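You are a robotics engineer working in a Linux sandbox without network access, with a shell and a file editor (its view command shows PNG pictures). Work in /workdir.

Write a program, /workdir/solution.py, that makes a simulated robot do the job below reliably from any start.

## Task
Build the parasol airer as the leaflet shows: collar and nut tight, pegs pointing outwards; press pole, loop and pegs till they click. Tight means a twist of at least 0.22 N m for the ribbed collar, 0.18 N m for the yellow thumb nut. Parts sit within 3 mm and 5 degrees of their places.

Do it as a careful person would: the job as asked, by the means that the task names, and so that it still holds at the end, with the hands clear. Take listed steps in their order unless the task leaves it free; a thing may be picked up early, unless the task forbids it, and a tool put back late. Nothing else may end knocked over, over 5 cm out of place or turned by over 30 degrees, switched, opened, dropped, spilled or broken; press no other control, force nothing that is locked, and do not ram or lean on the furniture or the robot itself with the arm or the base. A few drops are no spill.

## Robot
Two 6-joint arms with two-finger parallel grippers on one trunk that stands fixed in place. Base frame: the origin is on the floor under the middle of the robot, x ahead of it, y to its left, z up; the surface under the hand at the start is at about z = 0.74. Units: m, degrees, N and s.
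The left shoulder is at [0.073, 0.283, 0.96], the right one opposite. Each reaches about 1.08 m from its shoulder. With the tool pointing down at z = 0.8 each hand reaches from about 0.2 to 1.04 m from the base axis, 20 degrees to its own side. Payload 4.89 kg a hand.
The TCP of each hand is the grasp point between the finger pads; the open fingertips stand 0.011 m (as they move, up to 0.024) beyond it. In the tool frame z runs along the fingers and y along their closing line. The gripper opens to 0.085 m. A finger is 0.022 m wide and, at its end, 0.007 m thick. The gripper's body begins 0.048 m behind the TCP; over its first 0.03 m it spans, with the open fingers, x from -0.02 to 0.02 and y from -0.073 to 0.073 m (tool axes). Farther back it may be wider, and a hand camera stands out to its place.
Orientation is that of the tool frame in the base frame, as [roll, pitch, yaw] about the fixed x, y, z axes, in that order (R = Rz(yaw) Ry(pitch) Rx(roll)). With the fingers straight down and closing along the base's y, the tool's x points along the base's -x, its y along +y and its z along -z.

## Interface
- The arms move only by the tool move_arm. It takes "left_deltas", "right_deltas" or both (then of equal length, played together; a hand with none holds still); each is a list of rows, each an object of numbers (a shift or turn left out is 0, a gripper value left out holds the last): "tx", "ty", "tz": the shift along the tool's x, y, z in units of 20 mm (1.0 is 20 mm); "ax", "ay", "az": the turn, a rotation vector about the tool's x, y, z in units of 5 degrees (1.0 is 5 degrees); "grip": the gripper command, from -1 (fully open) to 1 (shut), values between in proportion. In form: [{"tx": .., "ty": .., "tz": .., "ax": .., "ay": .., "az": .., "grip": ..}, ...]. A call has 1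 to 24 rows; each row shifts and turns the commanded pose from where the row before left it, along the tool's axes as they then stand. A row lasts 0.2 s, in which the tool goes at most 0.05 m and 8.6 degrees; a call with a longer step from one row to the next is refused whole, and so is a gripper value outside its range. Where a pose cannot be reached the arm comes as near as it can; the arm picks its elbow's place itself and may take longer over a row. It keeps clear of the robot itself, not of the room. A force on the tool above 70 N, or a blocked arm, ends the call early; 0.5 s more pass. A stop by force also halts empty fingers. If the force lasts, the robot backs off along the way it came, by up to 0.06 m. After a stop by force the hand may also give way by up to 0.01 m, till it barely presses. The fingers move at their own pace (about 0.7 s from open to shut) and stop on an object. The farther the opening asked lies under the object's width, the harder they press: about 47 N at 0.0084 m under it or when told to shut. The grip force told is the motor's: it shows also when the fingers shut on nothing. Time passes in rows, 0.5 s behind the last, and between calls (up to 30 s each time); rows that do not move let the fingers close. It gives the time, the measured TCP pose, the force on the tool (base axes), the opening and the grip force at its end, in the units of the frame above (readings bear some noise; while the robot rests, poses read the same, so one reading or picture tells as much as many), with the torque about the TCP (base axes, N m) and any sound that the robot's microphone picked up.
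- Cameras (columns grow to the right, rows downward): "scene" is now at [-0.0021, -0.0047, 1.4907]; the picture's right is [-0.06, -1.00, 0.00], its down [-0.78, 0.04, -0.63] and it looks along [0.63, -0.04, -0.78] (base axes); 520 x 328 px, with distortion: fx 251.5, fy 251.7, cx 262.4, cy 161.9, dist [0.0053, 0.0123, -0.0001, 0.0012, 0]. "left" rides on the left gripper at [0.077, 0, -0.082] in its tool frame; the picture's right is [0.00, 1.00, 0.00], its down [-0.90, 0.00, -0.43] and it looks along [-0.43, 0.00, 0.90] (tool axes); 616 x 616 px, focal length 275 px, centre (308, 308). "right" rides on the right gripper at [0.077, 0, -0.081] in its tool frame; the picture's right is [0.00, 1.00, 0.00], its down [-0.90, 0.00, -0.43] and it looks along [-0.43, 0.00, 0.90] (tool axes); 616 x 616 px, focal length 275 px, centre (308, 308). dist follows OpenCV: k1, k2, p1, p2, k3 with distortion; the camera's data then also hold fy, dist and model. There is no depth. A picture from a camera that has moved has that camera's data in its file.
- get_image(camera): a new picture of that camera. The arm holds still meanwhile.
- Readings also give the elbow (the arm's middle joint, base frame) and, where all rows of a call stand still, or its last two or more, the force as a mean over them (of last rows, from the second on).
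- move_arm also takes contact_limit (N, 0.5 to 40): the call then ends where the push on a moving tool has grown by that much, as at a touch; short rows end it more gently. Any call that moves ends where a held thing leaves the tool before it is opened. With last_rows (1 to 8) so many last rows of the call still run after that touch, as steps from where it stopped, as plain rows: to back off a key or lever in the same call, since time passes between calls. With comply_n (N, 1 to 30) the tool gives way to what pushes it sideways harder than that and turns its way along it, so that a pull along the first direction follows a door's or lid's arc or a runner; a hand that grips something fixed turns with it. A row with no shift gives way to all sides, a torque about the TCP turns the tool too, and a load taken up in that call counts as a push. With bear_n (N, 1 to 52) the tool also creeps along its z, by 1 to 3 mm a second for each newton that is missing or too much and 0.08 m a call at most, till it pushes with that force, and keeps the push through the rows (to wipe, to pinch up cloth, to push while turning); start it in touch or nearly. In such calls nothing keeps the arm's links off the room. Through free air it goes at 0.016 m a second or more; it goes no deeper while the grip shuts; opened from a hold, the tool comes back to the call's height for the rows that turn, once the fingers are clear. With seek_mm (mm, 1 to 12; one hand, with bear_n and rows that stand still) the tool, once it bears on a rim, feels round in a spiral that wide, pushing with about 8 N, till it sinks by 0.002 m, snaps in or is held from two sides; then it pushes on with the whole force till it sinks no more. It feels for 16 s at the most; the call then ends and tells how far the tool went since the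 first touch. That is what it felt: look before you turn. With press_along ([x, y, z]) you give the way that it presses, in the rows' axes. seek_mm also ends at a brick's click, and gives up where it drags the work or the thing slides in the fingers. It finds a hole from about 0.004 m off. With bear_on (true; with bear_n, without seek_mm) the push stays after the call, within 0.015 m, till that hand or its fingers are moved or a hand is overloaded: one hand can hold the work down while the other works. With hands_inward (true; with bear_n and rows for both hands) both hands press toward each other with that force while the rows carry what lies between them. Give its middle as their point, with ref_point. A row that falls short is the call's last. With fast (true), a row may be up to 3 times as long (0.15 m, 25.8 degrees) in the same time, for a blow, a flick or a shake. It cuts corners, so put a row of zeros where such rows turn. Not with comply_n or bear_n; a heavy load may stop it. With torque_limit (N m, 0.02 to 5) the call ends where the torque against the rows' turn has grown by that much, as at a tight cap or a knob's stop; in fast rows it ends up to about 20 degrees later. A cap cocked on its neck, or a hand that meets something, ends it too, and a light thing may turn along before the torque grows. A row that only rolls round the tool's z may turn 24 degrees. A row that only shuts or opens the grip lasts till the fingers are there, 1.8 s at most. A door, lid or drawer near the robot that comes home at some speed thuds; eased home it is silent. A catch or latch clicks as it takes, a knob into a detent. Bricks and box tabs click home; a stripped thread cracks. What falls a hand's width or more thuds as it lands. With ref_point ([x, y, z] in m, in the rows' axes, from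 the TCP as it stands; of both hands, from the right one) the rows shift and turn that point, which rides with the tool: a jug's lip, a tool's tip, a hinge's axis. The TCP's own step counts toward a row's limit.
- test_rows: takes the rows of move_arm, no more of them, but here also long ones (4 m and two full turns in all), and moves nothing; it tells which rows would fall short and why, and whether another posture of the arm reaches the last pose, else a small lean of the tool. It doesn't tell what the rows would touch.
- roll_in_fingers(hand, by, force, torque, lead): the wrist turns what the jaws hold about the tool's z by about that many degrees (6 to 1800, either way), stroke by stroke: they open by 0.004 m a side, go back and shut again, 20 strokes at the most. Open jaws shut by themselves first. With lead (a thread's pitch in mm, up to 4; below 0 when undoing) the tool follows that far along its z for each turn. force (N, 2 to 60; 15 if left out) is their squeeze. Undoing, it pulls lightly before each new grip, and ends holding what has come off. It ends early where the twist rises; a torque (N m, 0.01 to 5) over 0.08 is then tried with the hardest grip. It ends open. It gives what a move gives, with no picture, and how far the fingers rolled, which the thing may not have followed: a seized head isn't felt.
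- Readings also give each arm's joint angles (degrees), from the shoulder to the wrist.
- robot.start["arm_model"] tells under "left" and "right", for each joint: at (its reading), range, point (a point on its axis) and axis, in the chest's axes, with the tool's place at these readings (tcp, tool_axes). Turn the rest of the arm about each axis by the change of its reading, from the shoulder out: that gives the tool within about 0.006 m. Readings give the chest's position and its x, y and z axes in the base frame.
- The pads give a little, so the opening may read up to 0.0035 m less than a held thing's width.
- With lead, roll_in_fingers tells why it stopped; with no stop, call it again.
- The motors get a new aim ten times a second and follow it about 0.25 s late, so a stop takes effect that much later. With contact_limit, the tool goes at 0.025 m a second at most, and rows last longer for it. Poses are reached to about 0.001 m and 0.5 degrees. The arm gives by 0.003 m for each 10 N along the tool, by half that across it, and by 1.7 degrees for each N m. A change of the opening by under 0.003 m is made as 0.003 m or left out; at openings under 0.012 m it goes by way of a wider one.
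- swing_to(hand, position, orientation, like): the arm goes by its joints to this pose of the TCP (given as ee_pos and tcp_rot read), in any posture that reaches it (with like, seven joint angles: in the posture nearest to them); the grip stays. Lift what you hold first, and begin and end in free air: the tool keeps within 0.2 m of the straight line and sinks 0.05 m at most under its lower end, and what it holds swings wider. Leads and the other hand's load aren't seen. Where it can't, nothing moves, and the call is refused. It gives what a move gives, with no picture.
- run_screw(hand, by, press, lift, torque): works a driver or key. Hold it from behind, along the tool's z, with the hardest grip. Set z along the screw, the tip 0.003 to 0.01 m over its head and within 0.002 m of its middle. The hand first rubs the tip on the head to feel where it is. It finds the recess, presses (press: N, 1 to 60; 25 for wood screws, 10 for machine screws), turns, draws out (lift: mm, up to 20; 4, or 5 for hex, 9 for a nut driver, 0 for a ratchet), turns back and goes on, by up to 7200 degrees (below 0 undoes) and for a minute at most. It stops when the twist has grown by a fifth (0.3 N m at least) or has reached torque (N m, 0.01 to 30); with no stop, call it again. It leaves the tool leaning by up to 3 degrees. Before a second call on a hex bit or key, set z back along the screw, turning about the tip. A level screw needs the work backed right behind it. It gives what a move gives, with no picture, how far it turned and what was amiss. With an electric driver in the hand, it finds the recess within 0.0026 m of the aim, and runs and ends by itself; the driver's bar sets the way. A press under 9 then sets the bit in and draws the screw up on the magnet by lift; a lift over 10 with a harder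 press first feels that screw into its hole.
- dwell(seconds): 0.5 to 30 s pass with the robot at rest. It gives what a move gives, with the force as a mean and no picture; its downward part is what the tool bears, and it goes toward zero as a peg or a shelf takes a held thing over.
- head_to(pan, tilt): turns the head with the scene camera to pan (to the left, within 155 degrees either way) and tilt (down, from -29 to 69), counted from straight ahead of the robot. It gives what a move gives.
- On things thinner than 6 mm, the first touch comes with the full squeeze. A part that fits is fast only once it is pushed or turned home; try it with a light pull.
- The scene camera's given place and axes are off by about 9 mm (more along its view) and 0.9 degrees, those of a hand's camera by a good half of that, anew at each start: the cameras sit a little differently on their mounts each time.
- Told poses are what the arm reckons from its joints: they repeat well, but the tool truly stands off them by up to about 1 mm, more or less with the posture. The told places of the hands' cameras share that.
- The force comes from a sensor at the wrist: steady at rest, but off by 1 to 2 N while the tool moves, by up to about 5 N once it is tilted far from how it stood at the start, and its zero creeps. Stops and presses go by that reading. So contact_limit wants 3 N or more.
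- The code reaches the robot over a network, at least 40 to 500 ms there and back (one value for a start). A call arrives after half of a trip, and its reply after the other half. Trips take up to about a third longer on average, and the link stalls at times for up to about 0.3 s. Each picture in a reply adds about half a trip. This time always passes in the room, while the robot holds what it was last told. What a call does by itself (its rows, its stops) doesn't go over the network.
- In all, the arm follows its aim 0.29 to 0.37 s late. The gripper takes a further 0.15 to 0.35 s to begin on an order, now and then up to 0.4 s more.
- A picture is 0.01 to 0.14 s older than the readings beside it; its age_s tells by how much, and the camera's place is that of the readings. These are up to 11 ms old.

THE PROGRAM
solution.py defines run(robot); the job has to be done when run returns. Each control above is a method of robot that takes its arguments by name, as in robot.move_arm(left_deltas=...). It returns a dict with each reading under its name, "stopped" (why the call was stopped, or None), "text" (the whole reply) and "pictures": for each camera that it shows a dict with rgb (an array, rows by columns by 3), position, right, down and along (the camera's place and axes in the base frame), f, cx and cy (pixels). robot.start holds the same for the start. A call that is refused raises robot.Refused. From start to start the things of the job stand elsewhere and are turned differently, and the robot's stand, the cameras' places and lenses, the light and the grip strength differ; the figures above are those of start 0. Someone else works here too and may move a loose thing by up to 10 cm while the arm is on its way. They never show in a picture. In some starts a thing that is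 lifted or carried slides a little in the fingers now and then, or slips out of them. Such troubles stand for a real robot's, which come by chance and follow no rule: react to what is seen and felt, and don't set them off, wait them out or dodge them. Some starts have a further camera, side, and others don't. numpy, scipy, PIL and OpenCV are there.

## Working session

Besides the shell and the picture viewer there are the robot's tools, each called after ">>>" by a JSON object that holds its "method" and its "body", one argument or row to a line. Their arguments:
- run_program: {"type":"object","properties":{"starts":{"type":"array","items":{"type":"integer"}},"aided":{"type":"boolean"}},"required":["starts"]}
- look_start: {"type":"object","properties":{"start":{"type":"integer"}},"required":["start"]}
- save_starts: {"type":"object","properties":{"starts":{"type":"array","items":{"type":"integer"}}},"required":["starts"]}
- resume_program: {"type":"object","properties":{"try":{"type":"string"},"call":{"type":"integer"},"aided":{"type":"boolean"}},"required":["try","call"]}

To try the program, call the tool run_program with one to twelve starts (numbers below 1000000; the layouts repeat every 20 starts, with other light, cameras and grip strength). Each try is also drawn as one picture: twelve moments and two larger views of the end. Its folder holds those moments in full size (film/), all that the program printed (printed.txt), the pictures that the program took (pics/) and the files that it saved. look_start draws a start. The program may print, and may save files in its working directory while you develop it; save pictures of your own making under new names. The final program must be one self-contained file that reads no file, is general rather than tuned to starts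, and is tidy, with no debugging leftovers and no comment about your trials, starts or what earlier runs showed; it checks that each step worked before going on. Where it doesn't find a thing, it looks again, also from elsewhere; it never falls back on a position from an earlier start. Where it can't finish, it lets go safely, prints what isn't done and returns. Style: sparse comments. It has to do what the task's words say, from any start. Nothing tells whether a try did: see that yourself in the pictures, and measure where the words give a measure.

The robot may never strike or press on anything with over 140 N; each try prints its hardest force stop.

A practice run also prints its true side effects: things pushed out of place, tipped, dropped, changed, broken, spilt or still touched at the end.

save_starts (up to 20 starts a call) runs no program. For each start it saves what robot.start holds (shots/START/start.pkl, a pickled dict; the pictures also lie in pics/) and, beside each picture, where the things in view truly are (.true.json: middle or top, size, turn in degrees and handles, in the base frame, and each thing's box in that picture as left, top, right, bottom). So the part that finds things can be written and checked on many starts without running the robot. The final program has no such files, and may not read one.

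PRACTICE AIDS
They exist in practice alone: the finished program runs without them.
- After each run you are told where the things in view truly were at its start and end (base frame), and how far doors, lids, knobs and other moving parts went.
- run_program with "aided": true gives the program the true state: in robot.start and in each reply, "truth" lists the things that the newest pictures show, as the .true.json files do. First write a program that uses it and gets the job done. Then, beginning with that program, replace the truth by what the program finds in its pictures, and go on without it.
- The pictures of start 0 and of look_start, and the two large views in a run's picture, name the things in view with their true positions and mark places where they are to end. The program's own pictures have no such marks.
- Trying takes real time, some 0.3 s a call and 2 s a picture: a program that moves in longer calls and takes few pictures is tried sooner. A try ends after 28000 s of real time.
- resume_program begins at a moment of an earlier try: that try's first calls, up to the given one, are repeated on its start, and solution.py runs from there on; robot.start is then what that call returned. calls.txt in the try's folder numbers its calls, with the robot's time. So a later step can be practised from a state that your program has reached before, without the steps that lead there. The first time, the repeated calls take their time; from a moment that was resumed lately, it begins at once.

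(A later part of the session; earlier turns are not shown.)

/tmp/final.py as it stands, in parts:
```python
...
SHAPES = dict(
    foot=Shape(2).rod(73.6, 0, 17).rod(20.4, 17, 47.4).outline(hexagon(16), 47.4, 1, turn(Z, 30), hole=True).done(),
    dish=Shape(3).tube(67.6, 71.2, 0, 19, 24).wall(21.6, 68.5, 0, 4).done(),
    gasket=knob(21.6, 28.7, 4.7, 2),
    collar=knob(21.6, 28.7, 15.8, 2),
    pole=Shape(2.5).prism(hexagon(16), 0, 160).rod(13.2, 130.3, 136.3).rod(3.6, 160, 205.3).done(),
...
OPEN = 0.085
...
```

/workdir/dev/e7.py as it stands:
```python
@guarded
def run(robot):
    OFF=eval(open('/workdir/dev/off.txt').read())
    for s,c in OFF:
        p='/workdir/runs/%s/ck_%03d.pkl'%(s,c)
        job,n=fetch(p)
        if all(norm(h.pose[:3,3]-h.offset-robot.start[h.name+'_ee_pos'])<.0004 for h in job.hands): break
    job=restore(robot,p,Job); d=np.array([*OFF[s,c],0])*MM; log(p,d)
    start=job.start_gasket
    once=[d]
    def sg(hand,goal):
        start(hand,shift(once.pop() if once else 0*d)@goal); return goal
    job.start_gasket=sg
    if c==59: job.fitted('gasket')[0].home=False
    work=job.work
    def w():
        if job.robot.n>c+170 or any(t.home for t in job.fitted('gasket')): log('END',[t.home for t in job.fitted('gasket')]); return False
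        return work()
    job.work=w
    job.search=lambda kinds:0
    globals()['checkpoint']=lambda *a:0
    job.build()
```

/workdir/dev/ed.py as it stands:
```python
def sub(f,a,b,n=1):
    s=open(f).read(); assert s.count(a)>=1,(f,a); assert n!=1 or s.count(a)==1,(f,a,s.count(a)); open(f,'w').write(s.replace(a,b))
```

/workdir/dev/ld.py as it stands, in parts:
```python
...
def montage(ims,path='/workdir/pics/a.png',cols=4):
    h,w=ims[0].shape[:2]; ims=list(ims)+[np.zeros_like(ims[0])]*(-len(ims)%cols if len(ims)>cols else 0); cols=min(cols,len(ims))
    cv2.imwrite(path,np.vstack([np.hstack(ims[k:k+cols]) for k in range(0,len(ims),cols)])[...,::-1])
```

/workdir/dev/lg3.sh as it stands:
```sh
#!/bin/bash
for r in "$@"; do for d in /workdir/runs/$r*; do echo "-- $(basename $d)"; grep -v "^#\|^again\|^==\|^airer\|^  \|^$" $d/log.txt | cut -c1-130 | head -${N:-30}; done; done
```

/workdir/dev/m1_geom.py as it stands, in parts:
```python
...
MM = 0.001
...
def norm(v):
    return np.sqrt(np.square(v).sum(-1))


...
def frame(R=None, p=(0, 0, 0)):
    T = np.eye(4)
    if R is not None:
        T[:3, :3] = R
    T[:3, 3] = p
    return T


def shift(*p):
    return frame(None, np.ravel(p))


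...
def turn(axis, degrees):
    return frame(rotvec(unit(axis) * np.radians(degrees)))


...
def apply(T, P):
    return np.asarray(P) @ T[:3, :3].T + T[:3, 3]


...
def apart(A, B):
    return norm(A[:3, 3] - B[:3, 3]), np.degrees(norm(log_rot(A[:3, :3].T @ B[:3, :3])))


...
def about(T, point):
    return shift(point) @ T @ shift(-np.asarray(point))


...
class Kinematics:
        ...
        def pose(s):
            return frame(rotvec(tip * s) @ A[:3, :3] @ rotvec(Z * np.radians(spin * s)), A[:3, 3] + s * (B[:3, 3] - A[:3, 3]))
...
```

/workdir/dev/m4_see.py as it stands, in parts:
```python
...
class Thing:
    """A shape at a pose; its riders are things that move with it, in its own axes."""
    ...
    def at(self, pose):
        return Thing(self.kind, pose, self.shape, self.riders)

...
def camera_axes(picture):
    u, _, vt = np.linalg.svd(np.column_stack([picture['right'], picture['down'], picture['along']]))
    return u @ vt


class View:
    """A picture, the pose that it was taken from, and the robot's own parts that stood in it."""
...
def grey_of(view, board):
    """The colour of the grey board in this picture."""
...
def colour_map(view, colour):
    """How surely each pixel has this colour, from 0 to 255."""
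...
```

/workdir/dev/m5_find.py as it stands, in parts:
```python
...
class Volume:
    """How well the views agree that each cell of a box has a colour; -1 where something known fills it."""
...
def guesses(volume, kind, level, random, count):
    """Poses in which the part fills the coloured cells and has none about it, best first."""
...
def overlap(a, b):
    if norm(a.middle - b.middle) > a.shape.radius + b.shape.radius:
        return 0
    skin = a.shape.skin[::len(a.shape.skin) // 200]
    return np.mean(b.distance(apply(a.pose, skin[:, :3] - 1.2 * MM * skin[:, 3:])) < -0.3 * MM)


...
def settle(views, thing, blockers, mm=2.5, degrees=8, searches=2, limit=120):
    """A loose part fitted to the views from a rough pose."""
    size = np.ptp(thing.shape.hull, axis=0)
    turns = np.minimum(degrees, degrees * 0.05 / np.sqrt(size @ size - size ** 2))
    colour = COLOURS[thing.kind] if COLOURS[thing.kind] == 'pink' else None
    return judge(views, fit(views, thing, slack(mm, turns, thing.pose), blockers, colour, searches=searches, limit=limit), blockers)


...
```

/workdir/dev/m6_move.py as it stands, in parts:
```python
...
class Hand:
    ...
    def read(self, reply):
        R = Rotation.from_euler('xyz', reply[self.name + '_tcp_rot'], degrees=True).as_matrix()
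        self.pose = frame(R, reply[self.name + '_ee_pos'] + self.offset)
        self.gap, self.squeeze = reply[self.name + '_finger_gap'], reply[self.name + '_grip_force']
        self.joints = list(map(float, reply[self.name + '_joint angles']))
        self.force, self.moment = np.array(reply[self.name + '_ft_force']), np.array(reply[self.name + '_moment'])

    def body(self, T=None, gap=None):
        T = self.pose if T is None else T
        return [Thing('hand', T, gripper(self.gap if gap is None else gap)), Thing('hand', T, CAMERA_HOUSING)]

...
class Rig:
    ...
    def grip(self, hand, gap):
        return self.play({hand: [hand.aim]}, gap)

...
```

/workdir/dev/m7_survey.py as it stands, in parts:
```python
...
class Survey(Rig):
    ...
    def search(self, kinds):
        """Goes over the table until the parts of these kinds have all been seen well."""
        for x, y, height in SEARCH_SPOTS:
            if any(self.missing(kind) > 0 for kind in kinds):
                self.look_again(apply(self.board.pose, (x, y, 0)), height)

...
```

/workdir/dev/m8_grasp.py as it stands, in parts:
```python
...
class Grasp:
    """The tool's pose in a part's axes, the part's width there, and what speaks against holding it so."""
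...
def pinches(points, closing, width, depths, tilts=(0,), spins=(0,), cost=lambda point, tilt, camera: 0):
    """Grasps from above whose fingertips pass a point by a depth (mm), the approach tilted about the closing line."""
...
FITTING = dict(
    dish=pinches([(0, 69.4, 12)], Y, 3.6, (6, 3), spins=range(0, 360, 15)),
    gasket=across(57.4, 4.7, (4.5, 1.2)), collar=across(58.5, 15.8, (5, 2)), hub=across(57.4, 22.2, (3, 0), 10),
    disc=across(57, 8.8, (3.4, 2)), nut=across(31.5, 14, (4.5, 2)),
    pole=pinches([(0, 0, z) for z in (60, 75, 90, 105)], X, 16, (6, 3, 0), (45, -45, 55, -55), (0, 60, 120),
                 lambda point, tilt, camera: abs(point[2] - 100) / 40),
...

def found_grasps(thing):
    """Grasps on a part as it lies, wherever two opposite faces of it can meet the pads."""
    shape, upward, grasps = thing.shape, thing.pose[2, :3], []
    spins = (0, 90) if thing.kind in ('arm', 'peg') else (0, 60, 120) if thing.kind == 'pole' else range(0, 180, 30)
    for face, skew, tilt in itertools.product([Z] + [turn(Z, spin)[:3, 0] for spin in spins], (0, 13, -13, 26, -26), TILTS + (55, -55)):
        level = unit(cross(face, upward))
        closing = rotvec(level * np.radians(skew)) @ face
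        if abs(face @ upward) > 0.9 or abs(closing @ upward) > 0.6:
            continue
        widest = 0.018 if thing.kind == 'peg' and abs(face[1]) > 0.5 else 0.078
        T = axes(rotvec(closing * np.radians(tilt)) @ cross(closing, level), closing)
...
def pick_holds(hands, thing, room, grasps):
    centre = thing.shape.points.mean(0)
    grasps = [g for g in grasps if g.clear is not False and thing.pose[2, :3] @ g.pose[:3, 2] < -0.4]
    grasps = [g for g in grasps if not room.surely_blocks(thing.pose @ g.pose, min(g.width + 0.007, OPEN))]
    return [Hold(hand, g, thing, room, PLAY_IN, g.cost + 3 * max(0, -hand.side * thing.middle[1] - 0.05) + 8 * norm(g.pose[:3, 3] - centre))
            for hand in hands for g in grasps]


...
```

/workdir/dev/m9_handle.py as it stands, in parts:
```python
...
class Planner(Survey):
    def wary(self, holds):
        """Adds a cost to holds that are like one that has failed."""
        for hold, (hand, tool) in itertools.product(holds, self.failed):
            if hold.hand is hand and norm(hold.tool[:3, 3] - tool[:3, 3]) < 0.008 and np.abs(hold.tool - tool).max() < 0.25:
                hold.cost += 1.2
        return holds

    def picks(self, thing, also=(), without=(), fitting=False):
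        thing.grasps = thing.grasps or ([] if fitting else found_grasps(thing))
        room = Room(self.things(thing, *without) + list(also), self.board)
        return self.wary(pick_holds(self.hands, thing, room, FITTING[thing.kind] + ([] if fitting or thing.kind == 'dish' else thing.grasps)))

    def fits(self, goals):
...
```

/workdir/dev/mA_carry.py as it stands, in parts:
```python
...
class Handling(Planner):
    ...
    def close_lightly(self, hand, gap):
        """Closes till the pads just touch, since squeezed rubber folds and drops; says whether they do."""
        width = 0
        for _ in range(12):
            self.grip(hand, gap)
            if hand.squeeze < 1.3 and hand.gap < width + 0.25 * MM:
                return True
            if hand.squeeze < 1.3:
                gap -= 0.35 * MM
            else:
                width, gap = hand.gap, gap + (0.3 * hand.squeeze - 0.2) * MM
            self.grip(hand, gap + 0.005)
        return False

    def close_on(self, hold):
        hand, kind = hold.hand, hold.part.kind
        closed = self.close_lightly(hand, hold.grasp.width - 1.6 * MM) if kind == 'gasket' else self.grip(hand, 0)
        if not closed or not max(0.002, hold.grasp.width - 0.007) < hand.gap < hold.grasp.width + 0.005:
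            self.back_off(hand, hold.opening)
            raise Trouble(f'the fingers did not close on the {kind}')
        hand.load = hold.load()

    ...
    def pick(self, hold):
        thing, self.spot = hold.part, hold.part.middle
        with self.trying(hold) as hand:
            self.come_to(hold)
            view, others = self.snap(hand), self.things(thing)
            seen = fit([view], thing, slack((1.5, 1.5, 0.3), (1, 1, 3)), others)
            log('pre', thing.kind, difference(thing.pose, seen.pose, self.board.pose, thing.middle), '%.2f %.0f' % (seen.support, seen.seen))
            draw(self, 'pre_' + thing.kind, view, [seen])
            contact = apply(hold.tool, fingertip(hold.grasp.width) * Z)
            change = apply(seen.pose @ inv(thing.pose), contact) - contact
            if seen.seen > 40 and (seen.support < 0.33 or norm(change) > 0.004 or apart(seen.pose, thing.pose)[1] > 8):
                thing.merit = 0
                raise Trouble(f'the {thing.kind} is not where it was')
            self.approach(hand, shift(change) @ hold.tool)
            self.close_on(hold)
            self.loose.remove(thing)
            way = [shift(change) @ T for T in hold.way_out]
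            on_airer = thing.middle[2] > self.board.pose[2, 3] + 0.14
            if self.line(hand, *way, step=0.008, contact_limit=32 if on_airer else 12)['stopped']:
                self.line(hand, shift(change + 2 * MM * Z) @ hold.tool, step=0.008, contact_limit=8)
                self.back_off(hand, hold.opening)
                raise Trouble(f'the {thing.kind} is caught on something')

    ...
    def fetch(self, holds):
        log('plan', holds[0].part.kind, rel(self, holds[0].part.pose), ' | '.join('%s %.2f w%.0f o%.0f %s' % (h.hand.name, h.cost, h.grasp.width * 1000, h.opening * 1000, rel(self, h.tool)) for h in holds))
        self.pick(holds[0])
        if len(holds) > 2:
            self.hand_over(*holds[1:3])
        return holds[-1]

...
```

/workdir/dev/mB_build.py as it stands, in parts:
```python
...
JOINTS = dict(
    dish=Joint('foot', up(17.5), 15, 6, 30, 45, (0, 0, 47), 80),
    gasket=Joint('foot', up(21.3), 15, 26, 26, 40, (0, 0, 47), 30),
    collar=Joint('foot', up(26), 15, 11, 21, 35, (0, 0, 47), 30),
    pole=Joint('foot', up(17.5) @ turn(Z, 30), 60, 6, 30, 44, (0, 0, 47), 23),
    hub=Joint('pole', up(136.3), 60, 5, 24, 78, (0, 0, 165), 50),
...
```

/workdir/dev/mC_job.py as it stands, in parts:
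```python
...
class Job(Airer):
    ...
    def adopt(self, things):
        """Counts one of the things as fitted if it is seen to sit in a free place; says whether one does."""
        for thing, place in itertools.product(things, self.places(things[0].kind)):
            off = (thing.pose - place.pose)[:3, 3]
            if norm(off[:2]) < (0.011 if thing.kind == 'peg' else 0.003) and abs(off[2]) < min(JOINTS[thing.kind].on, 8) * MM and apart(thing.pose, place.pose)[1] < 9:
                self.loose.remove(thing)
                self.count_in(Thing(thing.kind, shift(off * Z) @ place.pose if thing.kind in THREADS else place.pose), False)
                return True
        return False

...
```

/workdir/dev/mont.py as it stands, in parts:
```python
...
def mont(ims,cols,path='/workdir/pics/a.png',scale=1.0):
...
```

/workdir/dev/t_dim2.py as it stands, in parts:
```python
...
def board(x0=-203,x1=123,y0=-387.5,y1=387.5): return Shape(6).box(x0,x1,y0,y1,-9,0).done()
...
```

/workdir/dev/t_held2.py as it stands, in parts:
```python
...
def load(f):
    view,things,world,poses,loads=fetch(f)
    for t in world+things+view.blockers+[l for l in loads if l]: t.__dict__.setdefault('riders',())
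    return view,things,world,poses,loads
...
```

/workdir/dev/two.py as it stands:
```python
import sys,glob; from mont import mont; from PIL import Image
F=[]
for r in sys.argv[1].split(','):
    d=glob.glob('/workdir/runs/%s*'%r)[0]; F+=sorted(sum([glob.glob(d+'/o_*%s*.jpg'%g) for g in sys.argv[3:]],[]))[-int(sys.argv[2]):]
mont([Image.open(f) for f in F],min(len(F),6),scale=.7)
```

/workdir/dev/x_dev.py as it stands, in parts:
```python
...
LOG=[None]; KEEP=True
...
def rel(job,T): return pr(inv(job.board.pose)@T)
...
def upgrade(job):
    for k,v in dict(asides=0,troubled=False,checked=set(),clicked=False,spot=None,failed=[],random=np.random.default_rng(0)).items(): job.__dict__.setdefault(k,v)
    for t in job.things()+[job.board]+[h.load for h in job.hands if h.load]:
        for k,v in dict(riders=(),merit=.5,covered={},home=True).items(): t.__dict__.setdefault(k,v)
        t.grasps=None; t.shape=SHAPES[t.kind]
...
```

>>> {"method": "resume_program", "body": {
  "try": "030_start60",
  "call": 35
}}

```text
start 60: the program ran to its end; ended at 149 s after 32 calls; force stops 0; side effects: none; picture: runs/040_start60/film.png
truly, at the start (base frame, m): drip dish middle [0.67, -0.335, 0.758], turned -90.0 degrees; dish gasket middle [0.535, -0.385, 0.761], turned -90.0 degrees; slotted hub middle [0.617, -0.216, 0.76], turned 10.0 degrees; airer arm middle [0.675, 0.322, 0.77], turned 0.0 degrees; airer arm middle [0.666, 0.29, 0.755], turned 88.0 degrees; airer arm middle [0.585, 0.235, 0.755], turned 93.0 degrees; airer arm middle [0.744, 0.22, 0.76], turned -1.0 degrees; airer arm middle [0.675, 0.174, 0.77], turned 0.0 degrees; airer arm middle [0.675, 0.137, 0.77], turned 0.0 degrees; clamp disc middle [0.467, -0.29, 0.761], turned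 -90.0 degrees; ribbed collar middle [0.54, -0.295, 0.757], turned -90.0 degrees; six-sided pole middle [0.47, -0.043, 0.769], turned 98.0 degrees; clip-on peg middle [0.465, 0.168, 0.756], turned 138.0 degrees; clip-on peg middle [0.472, 0.284, 0.756], turned -77.0 degrees; clip-on peg middle [0.453, 0.224, 0.756], turned 163.0 degrees; clip-on peg middle [0.527, 0.21, 0.795], turned -180.0 degrees
truly, at the end (base frame, m): drip dish middle [0.635, -0.039, 0.776], turned -93.0 degrees; dish gasket middle [0.634, -0.04, 0.772], turned -90.0 degrees; slotted hub middle [0.617, -0.216, 0.76], turned 10.0 degrees; airer arm middle [0.675, 0.322, 0.77], turned 0.0 degrees; airer arm middle [0.666, 0.29, 0.755], turned 88.0 degrees; airer arm middle [0.585, 0.235, 0.755], turned 93.0 degrees; airer arm middle [0.745, 0.22, 0.76], turned -1.0 degrees; airer arm middle [0.675, 0.174, 0.77], turned 0.0 degrees; airer arm middle [0.675, 0.137, 0.77], turned 0.0 degrees; clamp disc middle [0.467, -0.29, 0.761], turned -90.0 degrees; ribbed collar middle [0.54, -0.295, 0.757], turned -90.0 degrees; six-sided pole middle [0.47, -0.043, 0.769], turned 97.0 degrees; clip-on peg middle [0.465, 0.168, 0.756], turned 138.0 degrees; clip-on peg middle [0.472, 0.284, 0.756], turned -77.0 degrees; clip-on peg middle [0.453, 0.224, 0.756], turned 163.0 degrees; clip-on peg middle [0.527, 0.21, 0.795], turned -180.0 degrees
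```

>>> {"method": "resume_program", "body": {
  "try": "030_start63",
  "call": 50
}}

```text
start 63: the program ran to its end; ended at 299 s after 105 calls; force stops 0; side effects: none; picture: runs/041_start63/film.png
truly, at the start (base frame, m): drip dish middle [0.67, -0.285, 0.758], turned -90.0 degrees; dish gasket middle [0.535, -0.335, 0.761], turned -90.0 degrees; slotted hub middle [0.475, -0.155, 0.76], turned -90.0 degrees; airer arm middle [0.675, 0.372, 0.77], turned 0.0 degrees; airer arm middle [0.675, 0.335, 0.77], turned 0.0 degrees; airer arm middle [0.568, 0.263, 0.755], turned 90.0 degrees; airer arm middle [0.675, 0.261, 0.77], turned 0.0 degrees; airer arm middle [0.675, 0.224, 0.77], turned 0.0 degrees; airer arm middle [0.675, 0.187, 0.77], turned 0.0 degrees; clamp disc middle [0.467, -0.24, 0.761], turned -90.0 degrees; ribbed collar middle [0.634, -0.152, 0.757], turned -34.0 degrees; six-sided pole middle [0.47, 0.007, 0.769], turned 97.0 degrees; clip-on peg middle [0.515, 0.378, 0.756], turned -175.0 degrees; clip-on peg middle [0.445, 0.362, 0.756], turned 20.0 degrees; clip-on peg middle [0.527, 0.298, 0.795], turned -180.0 degrees; clip-on peg middle [0.482, 0.255, 0.756], turned -133.0 degrees
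truly, at the end (base frame, m): drip dish middle [0.634, 0.011, 0.776], turned -97.0 degrees; dish gasket middle [0.636, 0.003, 0.792], turned -88.0 degrees; slotted hub middle [0.475, -0.155, 0.76], turned -90.0 degrees; airer arm middle [0.675, 0.372, 0.77], turned 0.0 degrees; airer arm middle [0.675, 0.335, 0.77], turned 0.0 degrees; airer arm middle [0.568, 0.263, 0.755], turned 90.0 degrees; airer arm middle [0.675, 0.261, 0.77], turned 0.0 degrees; airer arm middle [0.675, 0.224, 0.77], turned 0.0 degrees; airer arm middle [0.675, 0.187, 0.77], turned 0.0 degrees; clamp disc middle [0.585, -0.251, 0.753], turned -120.0 degrees; ribbed collar middle [0.634, -0.152, 0.757], turned -34.0 degrees; six-sided pole middle [0.47, 0.007, 0.769], turned 97.0 degrees; clip-on peg middle [0.515, 0.378, 0.756], turned -175.0 degrees; clip-on peg middle [0.445, 0.362, 0.756], turned 20.0 degrees; clip-on peg middle [0.527, 0.298, 0.795], turned -180.0 degrees; clip-on peg middle [0.482, 0.255, 0.756], turned -133.0 degrees
Hitch: the gasket does not lie on the dish
Hitch: the gasket is not where it was
Hitch: no gasket is to be seen
Hitch: no gasket is to be seen
Hitch: no gasket is to be seen
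```

```bash
/workdir/dev/lg3.sh 040 041
```

```text
-- 040_start60
/workdir/runs/030_start60/ck_035.pkl [-0.  0.  0.]
plan gasket (-99.9 -344.3 10.0) (0.0 0.0 -0.0) right 0.30 w57 o73 (-99.9 -344.3 30.8) (180.0 0.0 -165.0) | right 0.79 w57 o67 (-0.
pre gasket (-0.1 0.2 0.0) (-0.2 -0.1 0.0) 0.60 171
held gasket (0.7 -0.0 -0.2) (-0.1 -1.7 -0.0) 0.54 314
goal (0.8 -1.1 0.1) (-0.0 0.0 -0.0) 0.61 108
held gasket (0.2 0.3 -0.6) (1.3 -4.3 0.1) 0.48 159
gasket leans (-2.8 0.6 -0.0)
held gasket (0.3 0.0 -0.2) (0.5 -5.8 0.0) 0.54 159
gasket leans (-8.5 -0.4 -0.0)
held gasket (0.5 -0.0 -1.5) (0.0 -1.5 -0.0) 0.54 158
gasket leans (-1.4 -0.3 -0.0)
gasket at 1.1
gasket at 0.9
after gasket (-0.9 0.1 0.0) (-0.1 0.1 -0.0) 0.70 110
END [True]
-- 041_start63
/workdir/runs/030_start63/ck_050.pkl [0. 0. 0.]
gasket at 29.5
TROUBLE Trouble('the gasket does not lie on the dish') 
found gasket ['(1.7 -5.9 41.1) (5.2 39.1 -71.7) 0.54']
plan gasket (1.7 -5.9 41.1) (5.2 39.1 -71.7) left 0.53 w57 o73 (1.1 -8.3 57.6) (175.9 0.0 105.0) | left 1.26 w57 o73 (-50.0 -260.7
pre gasket (-0.1 0.2 -0.1) (0.1 -0.0 -0.5) 0.51 104
found hub ['(-159.2 -165.1 -0.0) (0.0 -0.0 -30.8) 0.41']
found disc ['(-167.0 -249.9 7.5) (0.0 -0.0 0.0) 0.42']
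found nut ['(-173.0 -377.3 -0.0) (0.0 0.0 -129.8) 0.36']
found gasket ['(-165.1 -255.0 -0.0) (0.0 0.0 -136.9) 0.32']
plan disc (-167.0 -249.9 7.5) (0.0 -0.0 0.0) right 0.13 w57 o73 (-167.0 -249.9 28.3) (180.0 0.0 -180.0) | right -1.78 w57 o73 (-50
pre disc (-0.7 -0.1 0.0) (-0.0 -0.5 0.0) 0.54 106
found nut ['(-173.0 -377.2 -0.0) (-0.0 0.0 159.1) 0.35']
found gasket ['(-237.1 -130.3 39.8) (90.3 -77.7 -6.1) 0.27']
plan gasket (-237.1 -130.3 39.8) (90.3 -77.7 -6.1) right 0.29 w5 o21 (-230.4 -133.4 75.3) (179.9 0.0 174.2) | right 0.93 w5 o19 (-
pre gasket (-0.6 0.1 -0.0) (0.0 -0.0 -0.3) 0.04 78
TROUBLE Trouble('the gasket is not where it was') 
found nut []
found gasket []
TROUBLE Missing('no gasket is to be seen') 
found nut []
found gasket []
TROUBLE Missing('no gasket is to be seen') 
found nut []
found gasket []
TROUBLE Missing('no gasket is to be seen') 
```

```bash
cd /workdir; grep -A14 -m1 "^plan gasket" runs/041_start63/log.txt | cut -c1-170; cd dev; python3 two.py 041 2 pre_gasket; ls /workdir/runs/041_start63/film | head -20
```

```text
plan gasket (1.7 -5.9 41.1) (5.2 39.1 -71.7) left 0.53 w57 o73 (1.1 -8.3 57.6) (175.9 0.0 105.0) | left 1.26 w57 o73 (-50.0 -260.7 36.6) (180.0 -0.0 90.1)
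#67 t139 n1  L p(-24.3 -24.9 159.9) e(1.0 -0.4 0.2) 0.1 F(2 0 -0) M(0.01 0.24 0.07) g73.1/0 
#68 t142 n9  L p(-1.3 -9.0 107.7) e(1.1 0.2 0.3) 0.4 F(0 0 0) M(-0.02 0.03 -0.01) g73.1/0 
pre gasket (-0.1 0.2 -0.1) (0.1 -0.0 -0.5) 0.51 104
#70 t146 n12 contact_limit=10 L p(2.0 -8.7 57.8) e(1.1 -0.6 0.3) 0.3 F(0 -0 0) M(0.03 0.04 0.02) g73.1/0 
#71 t148 n1  L p(1.9 -8.7 57.8) e(1.0 -0.6 0.3) 0.3 F(1 1 1) M(-0.06 0.10 0.02) g58.1/10 
#72 t150 n1  L p(1.9 -8.7 57.8) e(1.0 -0.6 0.3) 0.3 F(1 0 0) M(-0.02 0.09 0.02) g63.3/0 
#73 t151 n1  L p(1.8 -8.8 57.8) e(0.9 -0.7 0.3) 0.3 F(0 -0 0) M(0.02 0.07 0.01) g58.4/0 
#74 t152 n1  L p(1.9 -8.8 57.8) e(1.0 -0.7 0.3) 0.3 F(1 0 0) M(-0.04 0.09 0.01) g63.3/0 
#75 t154 n1  L p(1.8 -8.8 57.8) e(0.9 -0.7 0.3) 0.3 F(0 0 0) M(-0.01 0.08 0.01) g58.4/0 
#76 t155 n1  L p(1.8 -8.7 57.8) e(0.9 -0.6 0.3) 0.3 F(1 0 0) M(-0.06 0.08 0.01) g63.3/0 
#77 t156 n1  L p(1.8 -8.8 57.9) e(0.9 -0.7 0.4) 0.3 F(1 0 0) M(-0.07 0.08 0.01) g58.4/0 
#78 t158 n1  L p(1.8 -8.7 57.8) e(0.9 -0.6 0.3) 0.3 F(1 0 0) M(-0.04 0.06 0.02) g62.3/0 
#79 t159 n1  L p(1.7 -8.8 57.9) e(0.8 -0.7 0.4) 0.4 F(-0 0 0) M(-0.07 0.05 0.01) g58.1/2 
#80 t160 n1  L p(2.3 -8.4 57.3) e(1.4 -0.3 -0.2) 0.3 F(1 0 -0) M(-0.03 0.08 0.01) g62.6/0 
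00_100s.png
01_116s.png
02_124s.png
03_148s.png
04_156s.png
05_178s.png
06_189s.png
07_213s.png
08_226s.png
09_261s.png
10_279s.png
11_299s.png
```

View /workdir/pics/a.png

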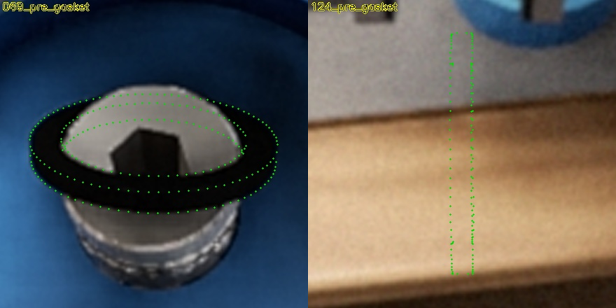

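```bash
cd /workdir/dev; python3 - <<'E'
from ed import sub
sub('m8_grasp.py','''

def found_grasps(thing):''','''BY_WALL = [Grasp(about(turn(X, flip), SHAPES['gasket'].middle) @ g.pose, g.width, g.cost, True)
           for g in pinches([(0, 24.4, 2.35)], Y, 8.5, (1.5, 3), spins=range(0, 360, 15)) for flip in (0, 180)]


def found_grasps(thing):''')
sub('m9_handle.py','''        return self.wary(pick_holds(self.hands, thing, room, FITTING[thing.kind] + ([] if fitting or thing.kind == 'dish' else thing.grasps)))
''','''        grasps = FITTING[thing.kind] + ([] if fitting or thing.kind == 'dish' else thing.grasps)
        if thing.kind == 'gasket' and abs(thing.pose[2, 2]) < 0.98:  # it may be wedged, and a light grip would slide off
            grasps = [] if fitting else BY_WALL
        return self.wary(pick_holds(self.hands, thing, room, grasps))
''')
sub('mA_carry.py','''        closed = self.close_lightly(hand, hold.grasp.width - 1.6 * MM) if kind == 'gasket' else self.grip(hand, 0)
''','''        soft = kind == 'gasket' and hold.grasp.width > 0.02
        closed = self.close_lightly(hand, hold.grasp.width - 1.6 * MM) if soft else self.grip(hand, 0)
''')
sub('mA_carry.py','''contact_limit=32 if on_airer else 12)''','''contact_limit=32 if on_airer or hold.grasp in BY_WALL else 12)''')
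sub('mC_job.py','''            if norm(off[:2]) < (0.011 if thing.kind == 'peg' else 0.003) and abs(off[2]) < min(JOINTS[thing.kind].on, 8) * MM and apart(thing.pose, place.pose)[1] < 9:
''','''            sideways, height = dict(peg=(11, 7.5), gasket=(1.5, 27)).get(thing.kind, (3, min(JOINTS[thing.kind].on, 8)))
            if norm(off[:2]) < sideways * MM and abs(off[2]) < height * MM and apart(thing.pose, place.pose)[1] < 9:
''')
s=open('e7.py').read().replace("    job.search=lambda kinds:0\n","    search=job.search; job.search=lambda kinds:search([k for k in kinds if k=='gasket'])\n")
open('e7.py','w').write(s)
E
./mk.sh x_dev.py e7.py
```

```text
(no output)
```

>>> {"method": "resume_program", "body": {
  "try": "030_start63",
  "call": 50
}}

```text
start 63: the program ran to its end; ended at 454 s after 176 calls; force stops 0; side effects: none; picture: runs/042_start63/film.png
truly, at the start (base frame, m): drip dish middle [0.67, -0.285, 0.758], turned -90.0 degrees; dish gasket middle [0.535, -0.335, 0.761], turned -90.0 degrees; slotted hub middle [0.475, -0.155, 0.76], turned -90.0 degrees; airer arm middle [0.675, 0.372, 0.77], turned 0.0 degrees; airer arm middle [0.675, 0.335, 0.77], turned 0.0 degrees; airer arm middle [0.568, 0.263, 0.755], turned 90.0 degrees; airer arm middle [0.675, 0.261, 0.77], turned 0.0 degrees; airer arm middle [0.675, 0.224, 0.77], turned 0.0 degrees; airer arm middle [0.675, 0.187, 0.77], turned 0.0 degrees; clamp disc middle [0.467, -0.24, 0.761], turned -90.0 degrees; ribbed collar middle [0.634, -0.152, 0.757], turned -34.0 degrees; six-sided pole middle [0.47, 0.007, 0.769], turned 97.0 degrees; clip-on peg middle [0.515, 0.378, 0.756], turned -175.0 degrees; clip-on peg middle [0.445, 0.362, 0.756], turned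 20.0 degrees; clip-on peg middle [0.527, 0.298, 0.795], turned -180.0 degrees; clip-on peg middle [0.482, 0.255, 0.756], turned -133.0 degrees
truly, at the end (base frame, m): drip dish middle [0.634, 0.011, 0.776], turned -97.0 degrees; dish gasket middle [0.636, 0.003, 0.792], turned -93.0 degrees; slotted hub middle [0.475, -0.155, 0.76], turned -90.0 degrees; airer arm middle [0.675, 0.372, 0.77], turned 0.0 degrees; airer arm middle [0.675, 0.335, 0.77], turned 0.0 degrees; airer arm middle [0.568, 0.263, 0.755], turned 90.0 degrees; airer arm middle [0.675, 0.261, 0.77], turned 0.0 degrees; airer arm middle [0.675, 0.224, 0.77], turned 0.0 degrees; airer arm middle [0.675, 0.187, 0.77], turned 0.0 degrees; clamp disc middle [0.467, -0.24, 0.761], turned -90.0 degrees; ribbed collar middle [0.585, -0.251, 0.757], turned 38.0 degrees; six-sided pole middle [0.526, -0.238, 0.761], turned 167.0 degrees; clip-on peg middle [0.515, 0.378, 0.756], turned -175.0 degrees; clip-on peg middle [0.445, 0.362, 0.756], turned 20.0 degrees; clip-on peg middle [0.527, 0.298, 0.795], turned -180.0 degrees; clip-on peg middle [0.482, 0.255, 0.756], turned -133.0 degrees
Hitch: the gasket does not lie on the dish
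Hitch: there is no way to take the gasket
Hitch: there is no way to take the gasket
Hitch: there is no way to take the gasket
Hitch: there is no way to take the gasket
Hitch: there is no way to take the gasket
Hitch: there is no way to take the gasket
Hitch: there is no way to take the gasket
Hitch: there is no way to take the gasket
Hitch: there is no way to take the gasket
```

>>> {"method": "resume_program", "body": {
  "try": "030_start63",
  "call": 59
}}

```text
start 63: the program ran to its end; ended at 456 s after 177 calls; force stops 0; side effects: none; picture: runs/043_start63/film.png
truly, at the start (base frame, m): drip dish middle [0.67, -0.285, 0.758], turned -90.0 degrees; dish gasket middle [0.535, -0.335, 0.761], turned -90.0 degrees; slotted hub middle [0.475, -0.155, 0.76], turned -90.0 degrees; airer arm middle [0.675, 0.372, 0.77], turned 0.0 degrees; airer arm middle [0.675, 0.335, 0.77], turned 0.0 degrees; airer arm middle [0.568, 0.263, 0.755], turned 90.0 degrees; airer arm middle [0.675, 0.261, 0.77], turned 0.0 degrees; airer arm middle [0.675, 0.224, 0.77], turned 0.0 degrees; airer arm middle [0.675, 0.187, 0.77], turned 0.0 degrees; clamp disc middle [0.467, -0.24, 0.761], turned -90.0 degrees; ribbed collar middle [0.634, -0.152, 0.757], turned -34.0 degrees; six-sided pole middle [0.47, 0.007, 0.769], turned 97.0 degrees; clip-on peg middle [0.515, 0.378, 0.756], turned -175.0 degrees; clip-on peg middle [0.445, 0.362, 0.756], turned 20.0 degrees; clip-on peg middle [0.527, 0.298, 0.795], turned -180.0 degrees; clip-on peg middle [0.482, 0.255, 0.756], turned -133.0 degrees
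truly, at the end (base frame, m): drip dish middle [0.635, 0.011, 0.776], turned -97.0 degrees; dish gasket middle [0.664, -0.309, 0.751], turned -44.0 degrees; slotted hub middle [0.475, -0.155, 0.76], turned -90.0 degrees; airer arm middle [0.675, 0.372, 0.77], turned 0.0 degrees; airer arm middle [0.675, 0.335, 0.77], turned 0.0 degrees; airer arm middle [0.568, 0.263, 0.755], turned 90.0 degrees; airer arm middle [0.675, 0.261, 0.77], turned 0.0 degrees; airer arm middle [0.675, 0.224, 0.77], turned 0.0 degrees; airer arm middle [0.675, 0.187, 0.77], turned 0.0 degrees; clamp disc middle [0.467, -0.24, 0.761], turned -90.0 degrees; ribbed collar middle [0.584, -0.251, 0.757], turned 38.0 degrees; six-sided pole middle [0.525, -0.239, 0.761], turned 167.0 degrees; clip-on peg middle [0.515, 0.378, 0.756], turned -175.0 degrees; clip-on peg middle [0.445, 0.362, 0.756], turned 20.0 degrees; clip-on peg middle [0.527, 0.298, 0.795], turned -180.0 degrees; clip-on peg middle [0.482, 0.255, 0.756], turned -133.0 degrees
Hitch: the gasket does not lie on the dish
Hitch: there is no way to take the gasket
Hitch: the fingers did not close on the gasket
```

```bash
/workdir/dev/lg3.sh 042 043
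```

```text
-- 042_start63
/workdir/runs/030_start63/ck_050.pkl [0. 0. 0.]
gasket at 29.1
TROUBLE Trouble('the gasket does not lie on the dish') 
found gasket ['(1.6 -5.9 41.2) (5.1 38.3 -71.7) 0.53']
plan collar (-0.4 -161.7 -0.0) (-0.0 -0.0 18.1) right 0.18 w58 o75 (-0.4 -161.7 22.4) (-180.0 0.0 -176.9) | right -1.78 w58 o75 (-
pre collar (-0.3 -0.1 -0.0) (-0.2 -0.2 -0.0) 0.42 176
found hub ['(-159.2 -164.9 -0.0) (-0.0 0.0 148.8) 0.38']
found disc ['(-166.9 -249.7 7.5) (0.0 -0.0 0.0) 0.41']
found nut ['(-173.0 -377.2 -0.0) (-0.0 -0.0 50.5) 0.36']
plan peg (-89.3 121.2 15.7) (81.2 -0.7 160.4) left 0.24 w13 o29 (-119.5 95.7 31.2) (-179.3 -0.0 70.4) | left -1.15 w13 o29 (37.2 -
pre peg (-0.4 0.5 -0.0) (0.2 -0.7 0.4) 0.61 146
found hub []
found disc ['(-157.7 -165.1 22.4) (-0.0 0.0 -156.3) 0.33']
found nut []
plan pole (-163.6 99.6 20.1) (90.1 -28.9 -0.1) right 0.50 w16 o32 (-171.7 14.7 34.6) (-151.1 0.0 -90.1) | right 1.97 w16 o27 (-103
pre pole (-0.4 1.0 -0.0) (-0.7 -0.3 -0.3) 0.56 201
found pole []
TROUBLE Trouble('there is no way to take the gasket') 
found pole []
TROUBLE Trouble('there is no way to take the gasket') 
found pole []
TROUBLE Trouble('there is no way to take the gasket') 
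found pole []
TROUBLE Trouble('there is no way to take the gasket') 
found pole []
TROUBLE Trouble('there is no way to take the gasket') 
found pole []
TROUBLE Trouble('there is no way to take the gasket') 
found pole []
TROUBLE Trouble('there is no way to take the gasket') 
-- 043_start63
/workdir/runs/030_start63/ck_059.pkl [0. 0. 0.]
gasket at 29.0
TROUBLE Trouble('the gasket does not lie on the dish') 
found gasket ['(1.0 -7.9 40.8) (-4.8 45.4 -96.0) 0.51']
plan collar (-0.2 -161.8 -0.0) (-0.0 -0.0 18.1) right 0.18 w58 o75 (-0.2 -161.8 22.4) (-180.0 0.0 -176.9) | right -1.78 w58 o75 (-
pre collar (-0.4 -0.1 -0.0) (-0.2 -0.2 -0.0) 0.42 176
plan peg (-89.3 121.3 15.5) (81.3 -1.6 160.9) left 0.24 w13 o29 (-119.0 95.4 31.4) (-178.4 -0.0 70.9) | left -1.16 w13 o29 (37.3 -
pre peg (-0.6 0.6 -0.0) (-0.0 -1.1 -0.3) 0.60 146
plan pole (-163.0 99.6 20.5) (90.2 -29.5 -0.3) right 0.52 w16 o32 (-171.6 14.7 34.8) (-150.5 0.0 -90.3) | right 1.98 w16 o27 (-103
pre pole (-1.0 1.1 -0.0) (-0.5 -0.2 0.0) 0.53 204
found hub ['(-158.9 -165.5 -0.0) (0.0 0.0 -150.1) 0.42']
found disc ['(-167.1 -250.0 7.5) (0.0 -0.0 0.0) 0.41']
found pole []
TROUBLE Trouble('there is no way to take the gasket') 
found disc []
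found pole []
plan gasket (1.1 -7.7 40.9) (-5.2 45.4 -96.0) left 2.41 w8 o16 (3.3 -8.7 76.0) (134.5 -3.7 177.7) | left 0.29 w8 o24 (-110.0 -195.
pre gasket (-0.3 0.8 -0.0) (-0.3 0.0 0.4) 0.51 156
found disc ['(-167.2 -249.8 7.5) (-0.0 -0.0 -0.0) 0.42']
found gasket ['(-108.4 -218.3 17.3) (-30.8 23.8 106.5) 0.48']
found pole []
plan gasket (-108.4 -218.3 17.3) (-30.8 23.8 106.5) right 0.86 w8 o24 (-122.0 -237.0 43.8) (-161.1 33.8 -166.0) | right -1.10 w8 o
pre gasket (0.3 -0.0 0.1) (0.0 -0.5 1.1) 0.44 155
found disc []
found pole []
plan gasket (29.8 -319.3 -0.0) (-0.0 0.0 150.1) right 0.88 w57 o73 (29.8 -319.3 20.8) (-180.0 0.0 -164.9) | right 0.79 w57 o67 (0.
pre gasket (-0.2 -0.1 -0.1) (0.0 0.6 -0.0) 0.57 173
TROUBLE Trouble('the fingers did not close on the gasket') 
found disc ['(-165.9 -249.9 17.2) (-0.0 0.0 143.1) 0.36']
found pole []
```

```bash
cd /workdir; grep -n "again pole\|^plan pole" runs/042_start63/log.txt | cut -c1-230 | head -5; grep -B32 -m1 "did not close" runs/043_start63/log.txt | grep "^#" | sed -e 's/ e(.*M([^)]*)//' | cut -c1-70 | awk '{printf "%s ",$NF} END{print ""}'; ls runs/042_start63/o_*again* | head -6; cd dev; python3 - <<'E'
import glob; from mont import mont; from PIL import Image
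F=sorted(glob.glob('/workdir/runs/042_start63/o_*again*'))[3:4]
mont([Image.open(f) for f in F],1,scale=.8)
E
```

```text
20:again pole (-163.6 99.6 20.1) (90.1 -28.9 -0.1) 0.41 -> 0.45 seen 797 moved 1.0
74:plan pole (-163.6 99.6 20.1) (90.1 -28.9 -0.1) right 0.50 w16 o32 (-171.7 14.7 34.6) (-151.1 0.0 -90.1) | right 1.97 w16 o27 (-103.0 -230.4 29.5) (165.0 -1.7 -104.9)
98:again pole (-86.8 -147.3 13.7) (88.6 13.5 -14.9) 0.50 -> 0.19 seen 1120 moved 3.1
g73.8/0 g73.8/0 g73.8/0 g56.3/1 g60.5/0 g55.6/1 g60.5/0 g55.6/0 g59.5/0 g54.9/1 g59.8/0 g55.6/1 g59.2/0 g54.9/1 g59.2/0 g54.9/1 g58.4/0 g53.9/1 g58.8/0 g54.2/0 g58.1/0 g53.2/0 g57.0/0 g52.8/1 g57.0/0 g53.2/2 g57.0/1 g73.8/0 g73.8/0 
runs/042_start63/o_066_again.jpg
runs/042_start63/o_088_again.jpg
runs/042_start63/o_110_again.jpg
runs/042_start63/o_132_again.jpg
runs/042_start63/o_145_again.jpg
runs/042_start63/o_155_again.jpg
```

View /workdir/pics/a.png

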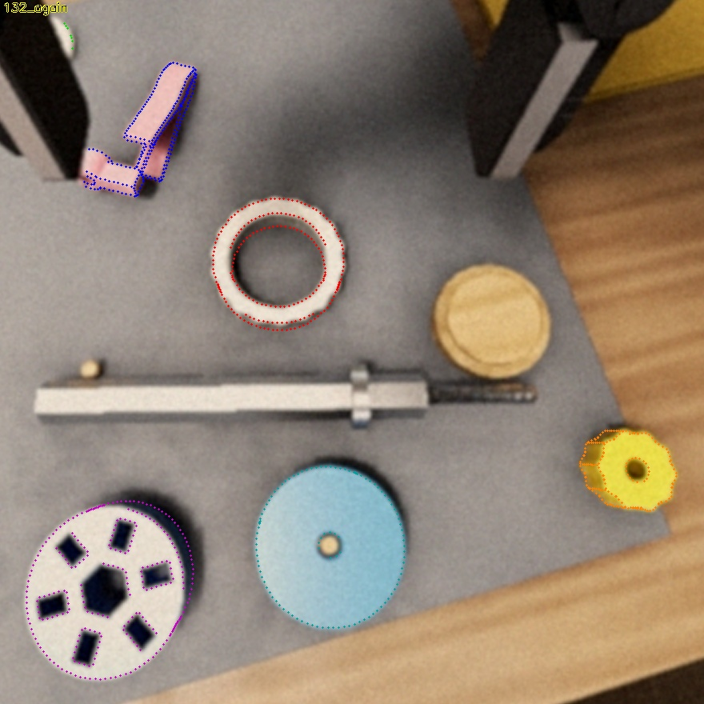

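```bash
cd /workdir; for r in runs/030_start* runs/029_start* runs/028_start*; do echo "$(basename $r | cut -c10-): $(awk '/^plan gasket/{f=1;printf "[" } /^held gasket/{f=0} f&&/ n1 /{printf "%s ",$NF}' $r/log.txt | tr -d g | cut -c1-190)"; done; cat dev/ld.py; ls runs/042_start63/pics | sed -n '30,42p' | tr '\n' ' '; sed -n 1,58p dev/m5_find.py
```

```text
60: [73.5/0 56.7/5 62.8/0 56.7/1 
62: [73.2/0 56.9/2 61.9/0 56.9/1 
63: [73.8/0 56.7/3 61.6/0 56.7/1 
65: [73.9/0 57.0/2 61.4/0 57.0/0 
68: [73.7/0 56.9/4 61.6/0 56.9/0 
74: [73.5/0 56.7/4 61.6/0 56.7/1 
77: [73.4/0 58.1/8 63.6/0 58.5/0 62.6/0 58.1/2 62.9/0 58.1/0 
79: [73.2/0 56.7/2 62.1/0 56.7/0 
46: [73.4/0 57.6/6 63.4/0 58.0/0 61.9/0 57.6/1 [74.2/0 57.2/4 61.9/0 57.2/1 
47: [73.5/0 56.7/5 62.7/0 57.6/0 61.5/0 56.7/0 
48: [74.0/0 56.8/3 61.6/0 56.8/0 
51: [73.6/0 56.8/5 62.7/0 57.7/0 61.6/0 56.8/1 
54: [73.2/0 58.0/9 63.2/0 58.4/0 63.2/0 58.4/0 63.2/0 58.0/2 62.8/0 58.0/1 
55: [73.6/0 56.8/5 62.7/0 57.8/0 61.7/0 56.8/1 
56: [73.6/0 56.8/5 62.8/0 57.6/0 61.6/0 56.8/1 
58: [74.1/0 56.9/3 61.6/0 56.9/1 
41: [74.0/0 57.0/3 62.2/0 57.0/0 
42: [74.1/0 56.8/3 61.5/0 56.8/0 
44: [73.9/0 56.7/3 61.5/0 56.7/1 
53: [73.9/0 56.9/3 61.7/0 56.9/1 
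import os,sys,glob; os.environ['OMP_NUM_THREADS']='1'; os.environ['OPENBLAS_NUM_THREADS']='1'
exec(compile(open('/workdir/solution.py').read(),'solution.py','exec'),globals())
def V(run,name): return fetch(sorted(glob.glob('/workdir/runs/%s*/v_*%s*.pkl'%(run,name)))[0])
def montage(ims,path='/workdir/pics/a.png',cols=4):
    h,w=ims[0].shape[:2]; ims=list(ims)+[np.zeros_like(ims[0])]*(-len(ims)%cols if len(ims)>cols else 0); cols=min(cols,len(ims))
    cv2.imwrite(path,np.vstack([np.hstack(ims[k:k+cols]) for k in range(0,len(ims),cols)])[...,::-1])
130_right.png 132_right.json 132_right.png 134_right.json 134_right.png 138_right.json 138_right.png 149_right.json 149_right.png 152_right.json 152_right.png 155_right.json 155_right.png from m4_see import *


# ---------------------------------------------------------------- finding loose parts

COLOURS = dict(dish='blue', hub='blue', disc='blue', gasket='black', collar='white', loop='white', arm='white',
               nut='yellow', peg='pink', pole='metal')
TINTS = ('blue', 'yellow', 'pink')
ROUND = ('dish', 'gasket', 'collar', 'hub', 'disc', 'nut')


class Volume:
    """How well the views agree that each cell of a box has a colour; -1 where something known fills it."""
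    CELL = 2 * MM

    def __init__(self, views, colour, low, high, known, floor):
        self.low, size = low, tuple(np.ceil((high - low) / self.CELL).astype(int))
        images = []
        for view in views:
            yes = colour_map(view, colour)
            unsure = colour_map(view, 'white' if colour in TINTS else 'pink')
            image = np.dstack([yes, 255 - np.maximum(yes, np.uint8(0.8 * unsure))])
            image[view.covered([*view.blockers, *known])] = 0
            images.append(image)
        self.value = np.zeros(size, np.float32)
        for k in range(size[2]):
            yes, no = sum(view.onto(image, low[2] + k * self.CELL, *low[:2], size[:2], self.CELL).astype(np.float32)
                          for view, image in zip(views, images)).transpose(2, 0, 1) / 255
            self.value[..., k] = (yes + 0.25) / (yes + 3 * no + 0.7)
        self.value[..., low[2] + self.CELL * np.arange(size[2]) < floor - 2 * MM] = -1
        for thing in known:
            skin = thing.shape.skin
            P = np.vstack([skin[:, :3] - depth * MM * skin[:, 3:] for depth in (2, 4, 6)])
            self.value.flat[self.index(apply(thing.pose, P[thing.shape.distance(P) < -1.5 * MM]))] = -1
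        self.value[[0, -1]] = self.value[:, [0, -1]] = self.value[..., -1] = 0

    def index(self, P):
        cells = ((P - np.float32(self.low)) / np.float32(self.CELL) + 0.5).astype(np.int32)
        return np.ravel_multi_index((cells[..., 0], cells[..., 1], cells[..., 2]), self.value.shape, mode='clip')

    def at(self, P):
        return self.value.ravel()[self.index(P)]


def resting(shape):
    """The ways that a shape lies on a level top, as poses over the origin, and how likely each is."""
    hull, centre, faces = ConvexHull(shape.hull), shape.points.mean(0), {}
    for corners, plane in zip(shape.hull[hull.simplices], hull.equations):
        faces.setdefault(tuple(np.round(plane, 4)), []).append(corners)
    poses, odds = [], []
    for plane, triangles in faces.items():
        R = swing(plane[:3], -Z)
        base = ConvexHull(((np.vstack(triangles) - centre) @ R.T)[:, :2], qhull_options='QJ')
        if base.equations[:, 2].max() < 1.5 * MM:
            poses.append(frame(R, -R @ centre - Z * (np.dot(plane[:3], centre) + plane[3])))
            odds.append(base.volume)
    return np.array(poses), np.array(odds) / sum(odds)
```

```bash
cd /workdir/dev; python3 - <<'E'
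from ed import sub
sub('mA_carry.py','''        width = 0
        for _ in range(12):''','''        width = gap + 0.5 * MM
        for _ in range(12):''')
E
./mk.sh x_dev.py e7.py; cat > t_pole.py <<'E'
from ld import *
import json; from PIL import Image
LOG[0]=sys.stdout
job,n=fetch('/workdir/runs/030_start63/ck_050.pkl'); upgrade(job)
def views(run,calls,name):
    out=[]; hand=getattr(job,name)
    for c in calls:
        f=glob.glob('/workdir/runs/%s*/pics/%03d_%s.json'%(run,c,name))[0]; p=json.load(open(f)); p['rgb']=np.array(Image.open(f[:-4]+'png').convert('RGB'))
        R=camera_axes(p)@hand.told[:3,:3].T; hand.pose=frame(R,np.array(p['position'])-R@hand.told[:3,3]+hand.offset); hand.gap=OPEN
        v=View(p,hand.pose@hand.mount,hand.body()[:1]); v.grey=grey_of(v,job.board); out.append(v)
    return out
if __name__=='__main__':
    print(sorted(os.path.basename(f) for f in glob.glob('/workdir/runs/042*/pics/1[23]*.json')))
    vs=views('042',(124,126,128,130,132),'right')
    B=job.board.pose
    known=job.fixed+job.built[:2]+[t for t in job.loose if t.kind in('hub','disc','nut','loop')]+[Thing('collar',B@shift(-.05,-.261,0))]
    pole=Thing('pole',B@frame(Rotation.from_euler('xyz',(88.6,13.5,-14.9),degrees=True).as_matrix(),(-.0868,-.1473,.0137)))
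    for dx in (-9,-6,-3,0,3,6):
      for roll in (0,20,40):
        t=settle(vs,pole.at(shift(dx*MM,0,0)@pole.pose@turn(Z,roll)),known,2,5,limit=400); print(dx,roll,rel(job,t.pose),'%.2f %.2f ov %.2f'%(t.merit,t.support,max(overlap(t,o) for o in known)))
    point=apply(B,(-.1,-.25,0)); low,high=point-(.2,.2,.014),point+(.2,.2,.1)
    vol=Volume(vs,'metal',low,high,known,B[2,3]-9*MM)
    for g in guesses(vol,'pole',B[2,3],np.random.default_rng(1),10):
        t=settle(vs,g,known); print(rel(job,g.pose),'%.2f'%g.fill,rel(job,t.pose),'%.2f'%t.merit)
    montage([cv2.resize(np.dstack([colour_map(v,'metal')]*3),(400,400)) for v in vs[:2]]+[cv2.resize(v.rgb,(400,400)) for v in vs[:2]])
E
python3 t_pole.py 2>&1 | tail -32 | cut -c1-150; grep -n "def colour_map" -A26 m4_see.py
```

```text
['125_right.json', '127_right.json', '130_right.json', '132_right.json', '134_right.json', '138_right.json']
Traceback (most recent call last):
  File "/workdir/dev/t_pole.py", line 14, in <module>
    vs=views('042',(124,126,128,130,132),'right')
  File "/workdir/dev/t_pole.py", line 8, in views
    f=glob.glob('/workdir/runs/%s*/pics/%03d_%s.json'%(run,c,name))[0]; p=json.load(open(f)); p['rgb']=np.array(Image.open(f[:-4]+'png').convert('RGB'
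      ~~~~~~~~~~~~~~~~~~~~~~~~~~~~~~~~~~~~~~~~~~~~~~~~~~~~~~~~~~~~~^^^
IndexError: list index out of range
265:def colour_map(view, colour):
266-    """How surely each pixel has this colour, from 0 to 255."""
267-    if colour not in view.maps:
268-        raw = cv2.GaussianBlur(view.rgb, (0, 0), 0.6).astype(np.float32)
269-        gain = np.float32(1 / view.grey)
270-        clipped = ramp(raw.min(2, keepdims=True), 215, 250)
271-        r, g, b = cv2.split(raw * (gain * (1 - clipped) + gain.mean() * clipped))
272-        level = (r + g + b) / 3
273-        scale = np.maximum(level, 0.45)
274-        pink = ramp(((r + b) / 2 - g) / scale, 0.015, 0.06) * ramp((r - g) / scale, 0.02, 0.08) * ramp(level, 0.2, 0.3)
275-        pale = ramp(-np.abs((r - b) / scale - 0.06), -0.24, -0.15) * (1 - pink)
276-        if colour == 'pink':
277-            sure = pink
278-        elif colour == 'blue':
279-            sure = ramp((b - r) / scale, 0.13, 0.25) * ramp((g - r) / scale, 0.05, 0.15)
280-        elif colour == 'yellow':
281-            sure = ramp((g - b) / scale - np.maximum(r - g, 0) / scale, 0.22, 0.4)
282-        elif colour == 'black':
283-            sure = ramp(-level, -0.5, -0.35)
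284-        elif colour == 'white':
285-            ground = cv2.blur(cv2.morphologyEx(cv2.blur(level, (3, 3)), cv2.MORPH_OPEN, np.ones((27, 27), np.uint8)), (9, 9))
286-            sure = pale * ramp(level / np.clip(ground, 0.62, 1.1), 1.1, 1.3)
287-        else:
288-            ground = cv2.medianBlur(np.uint8(np.clip(level * 100, 0, 255)), 61) / np.float32(100)
289-            sure = pale * ramp(np.abs(level / np.maximum(ground, 0.5) - 1), 0.08, 0.25)
290-        view.maps[colour] = np.uint8(255 * sure)
291-    return view.maps[colour]
```

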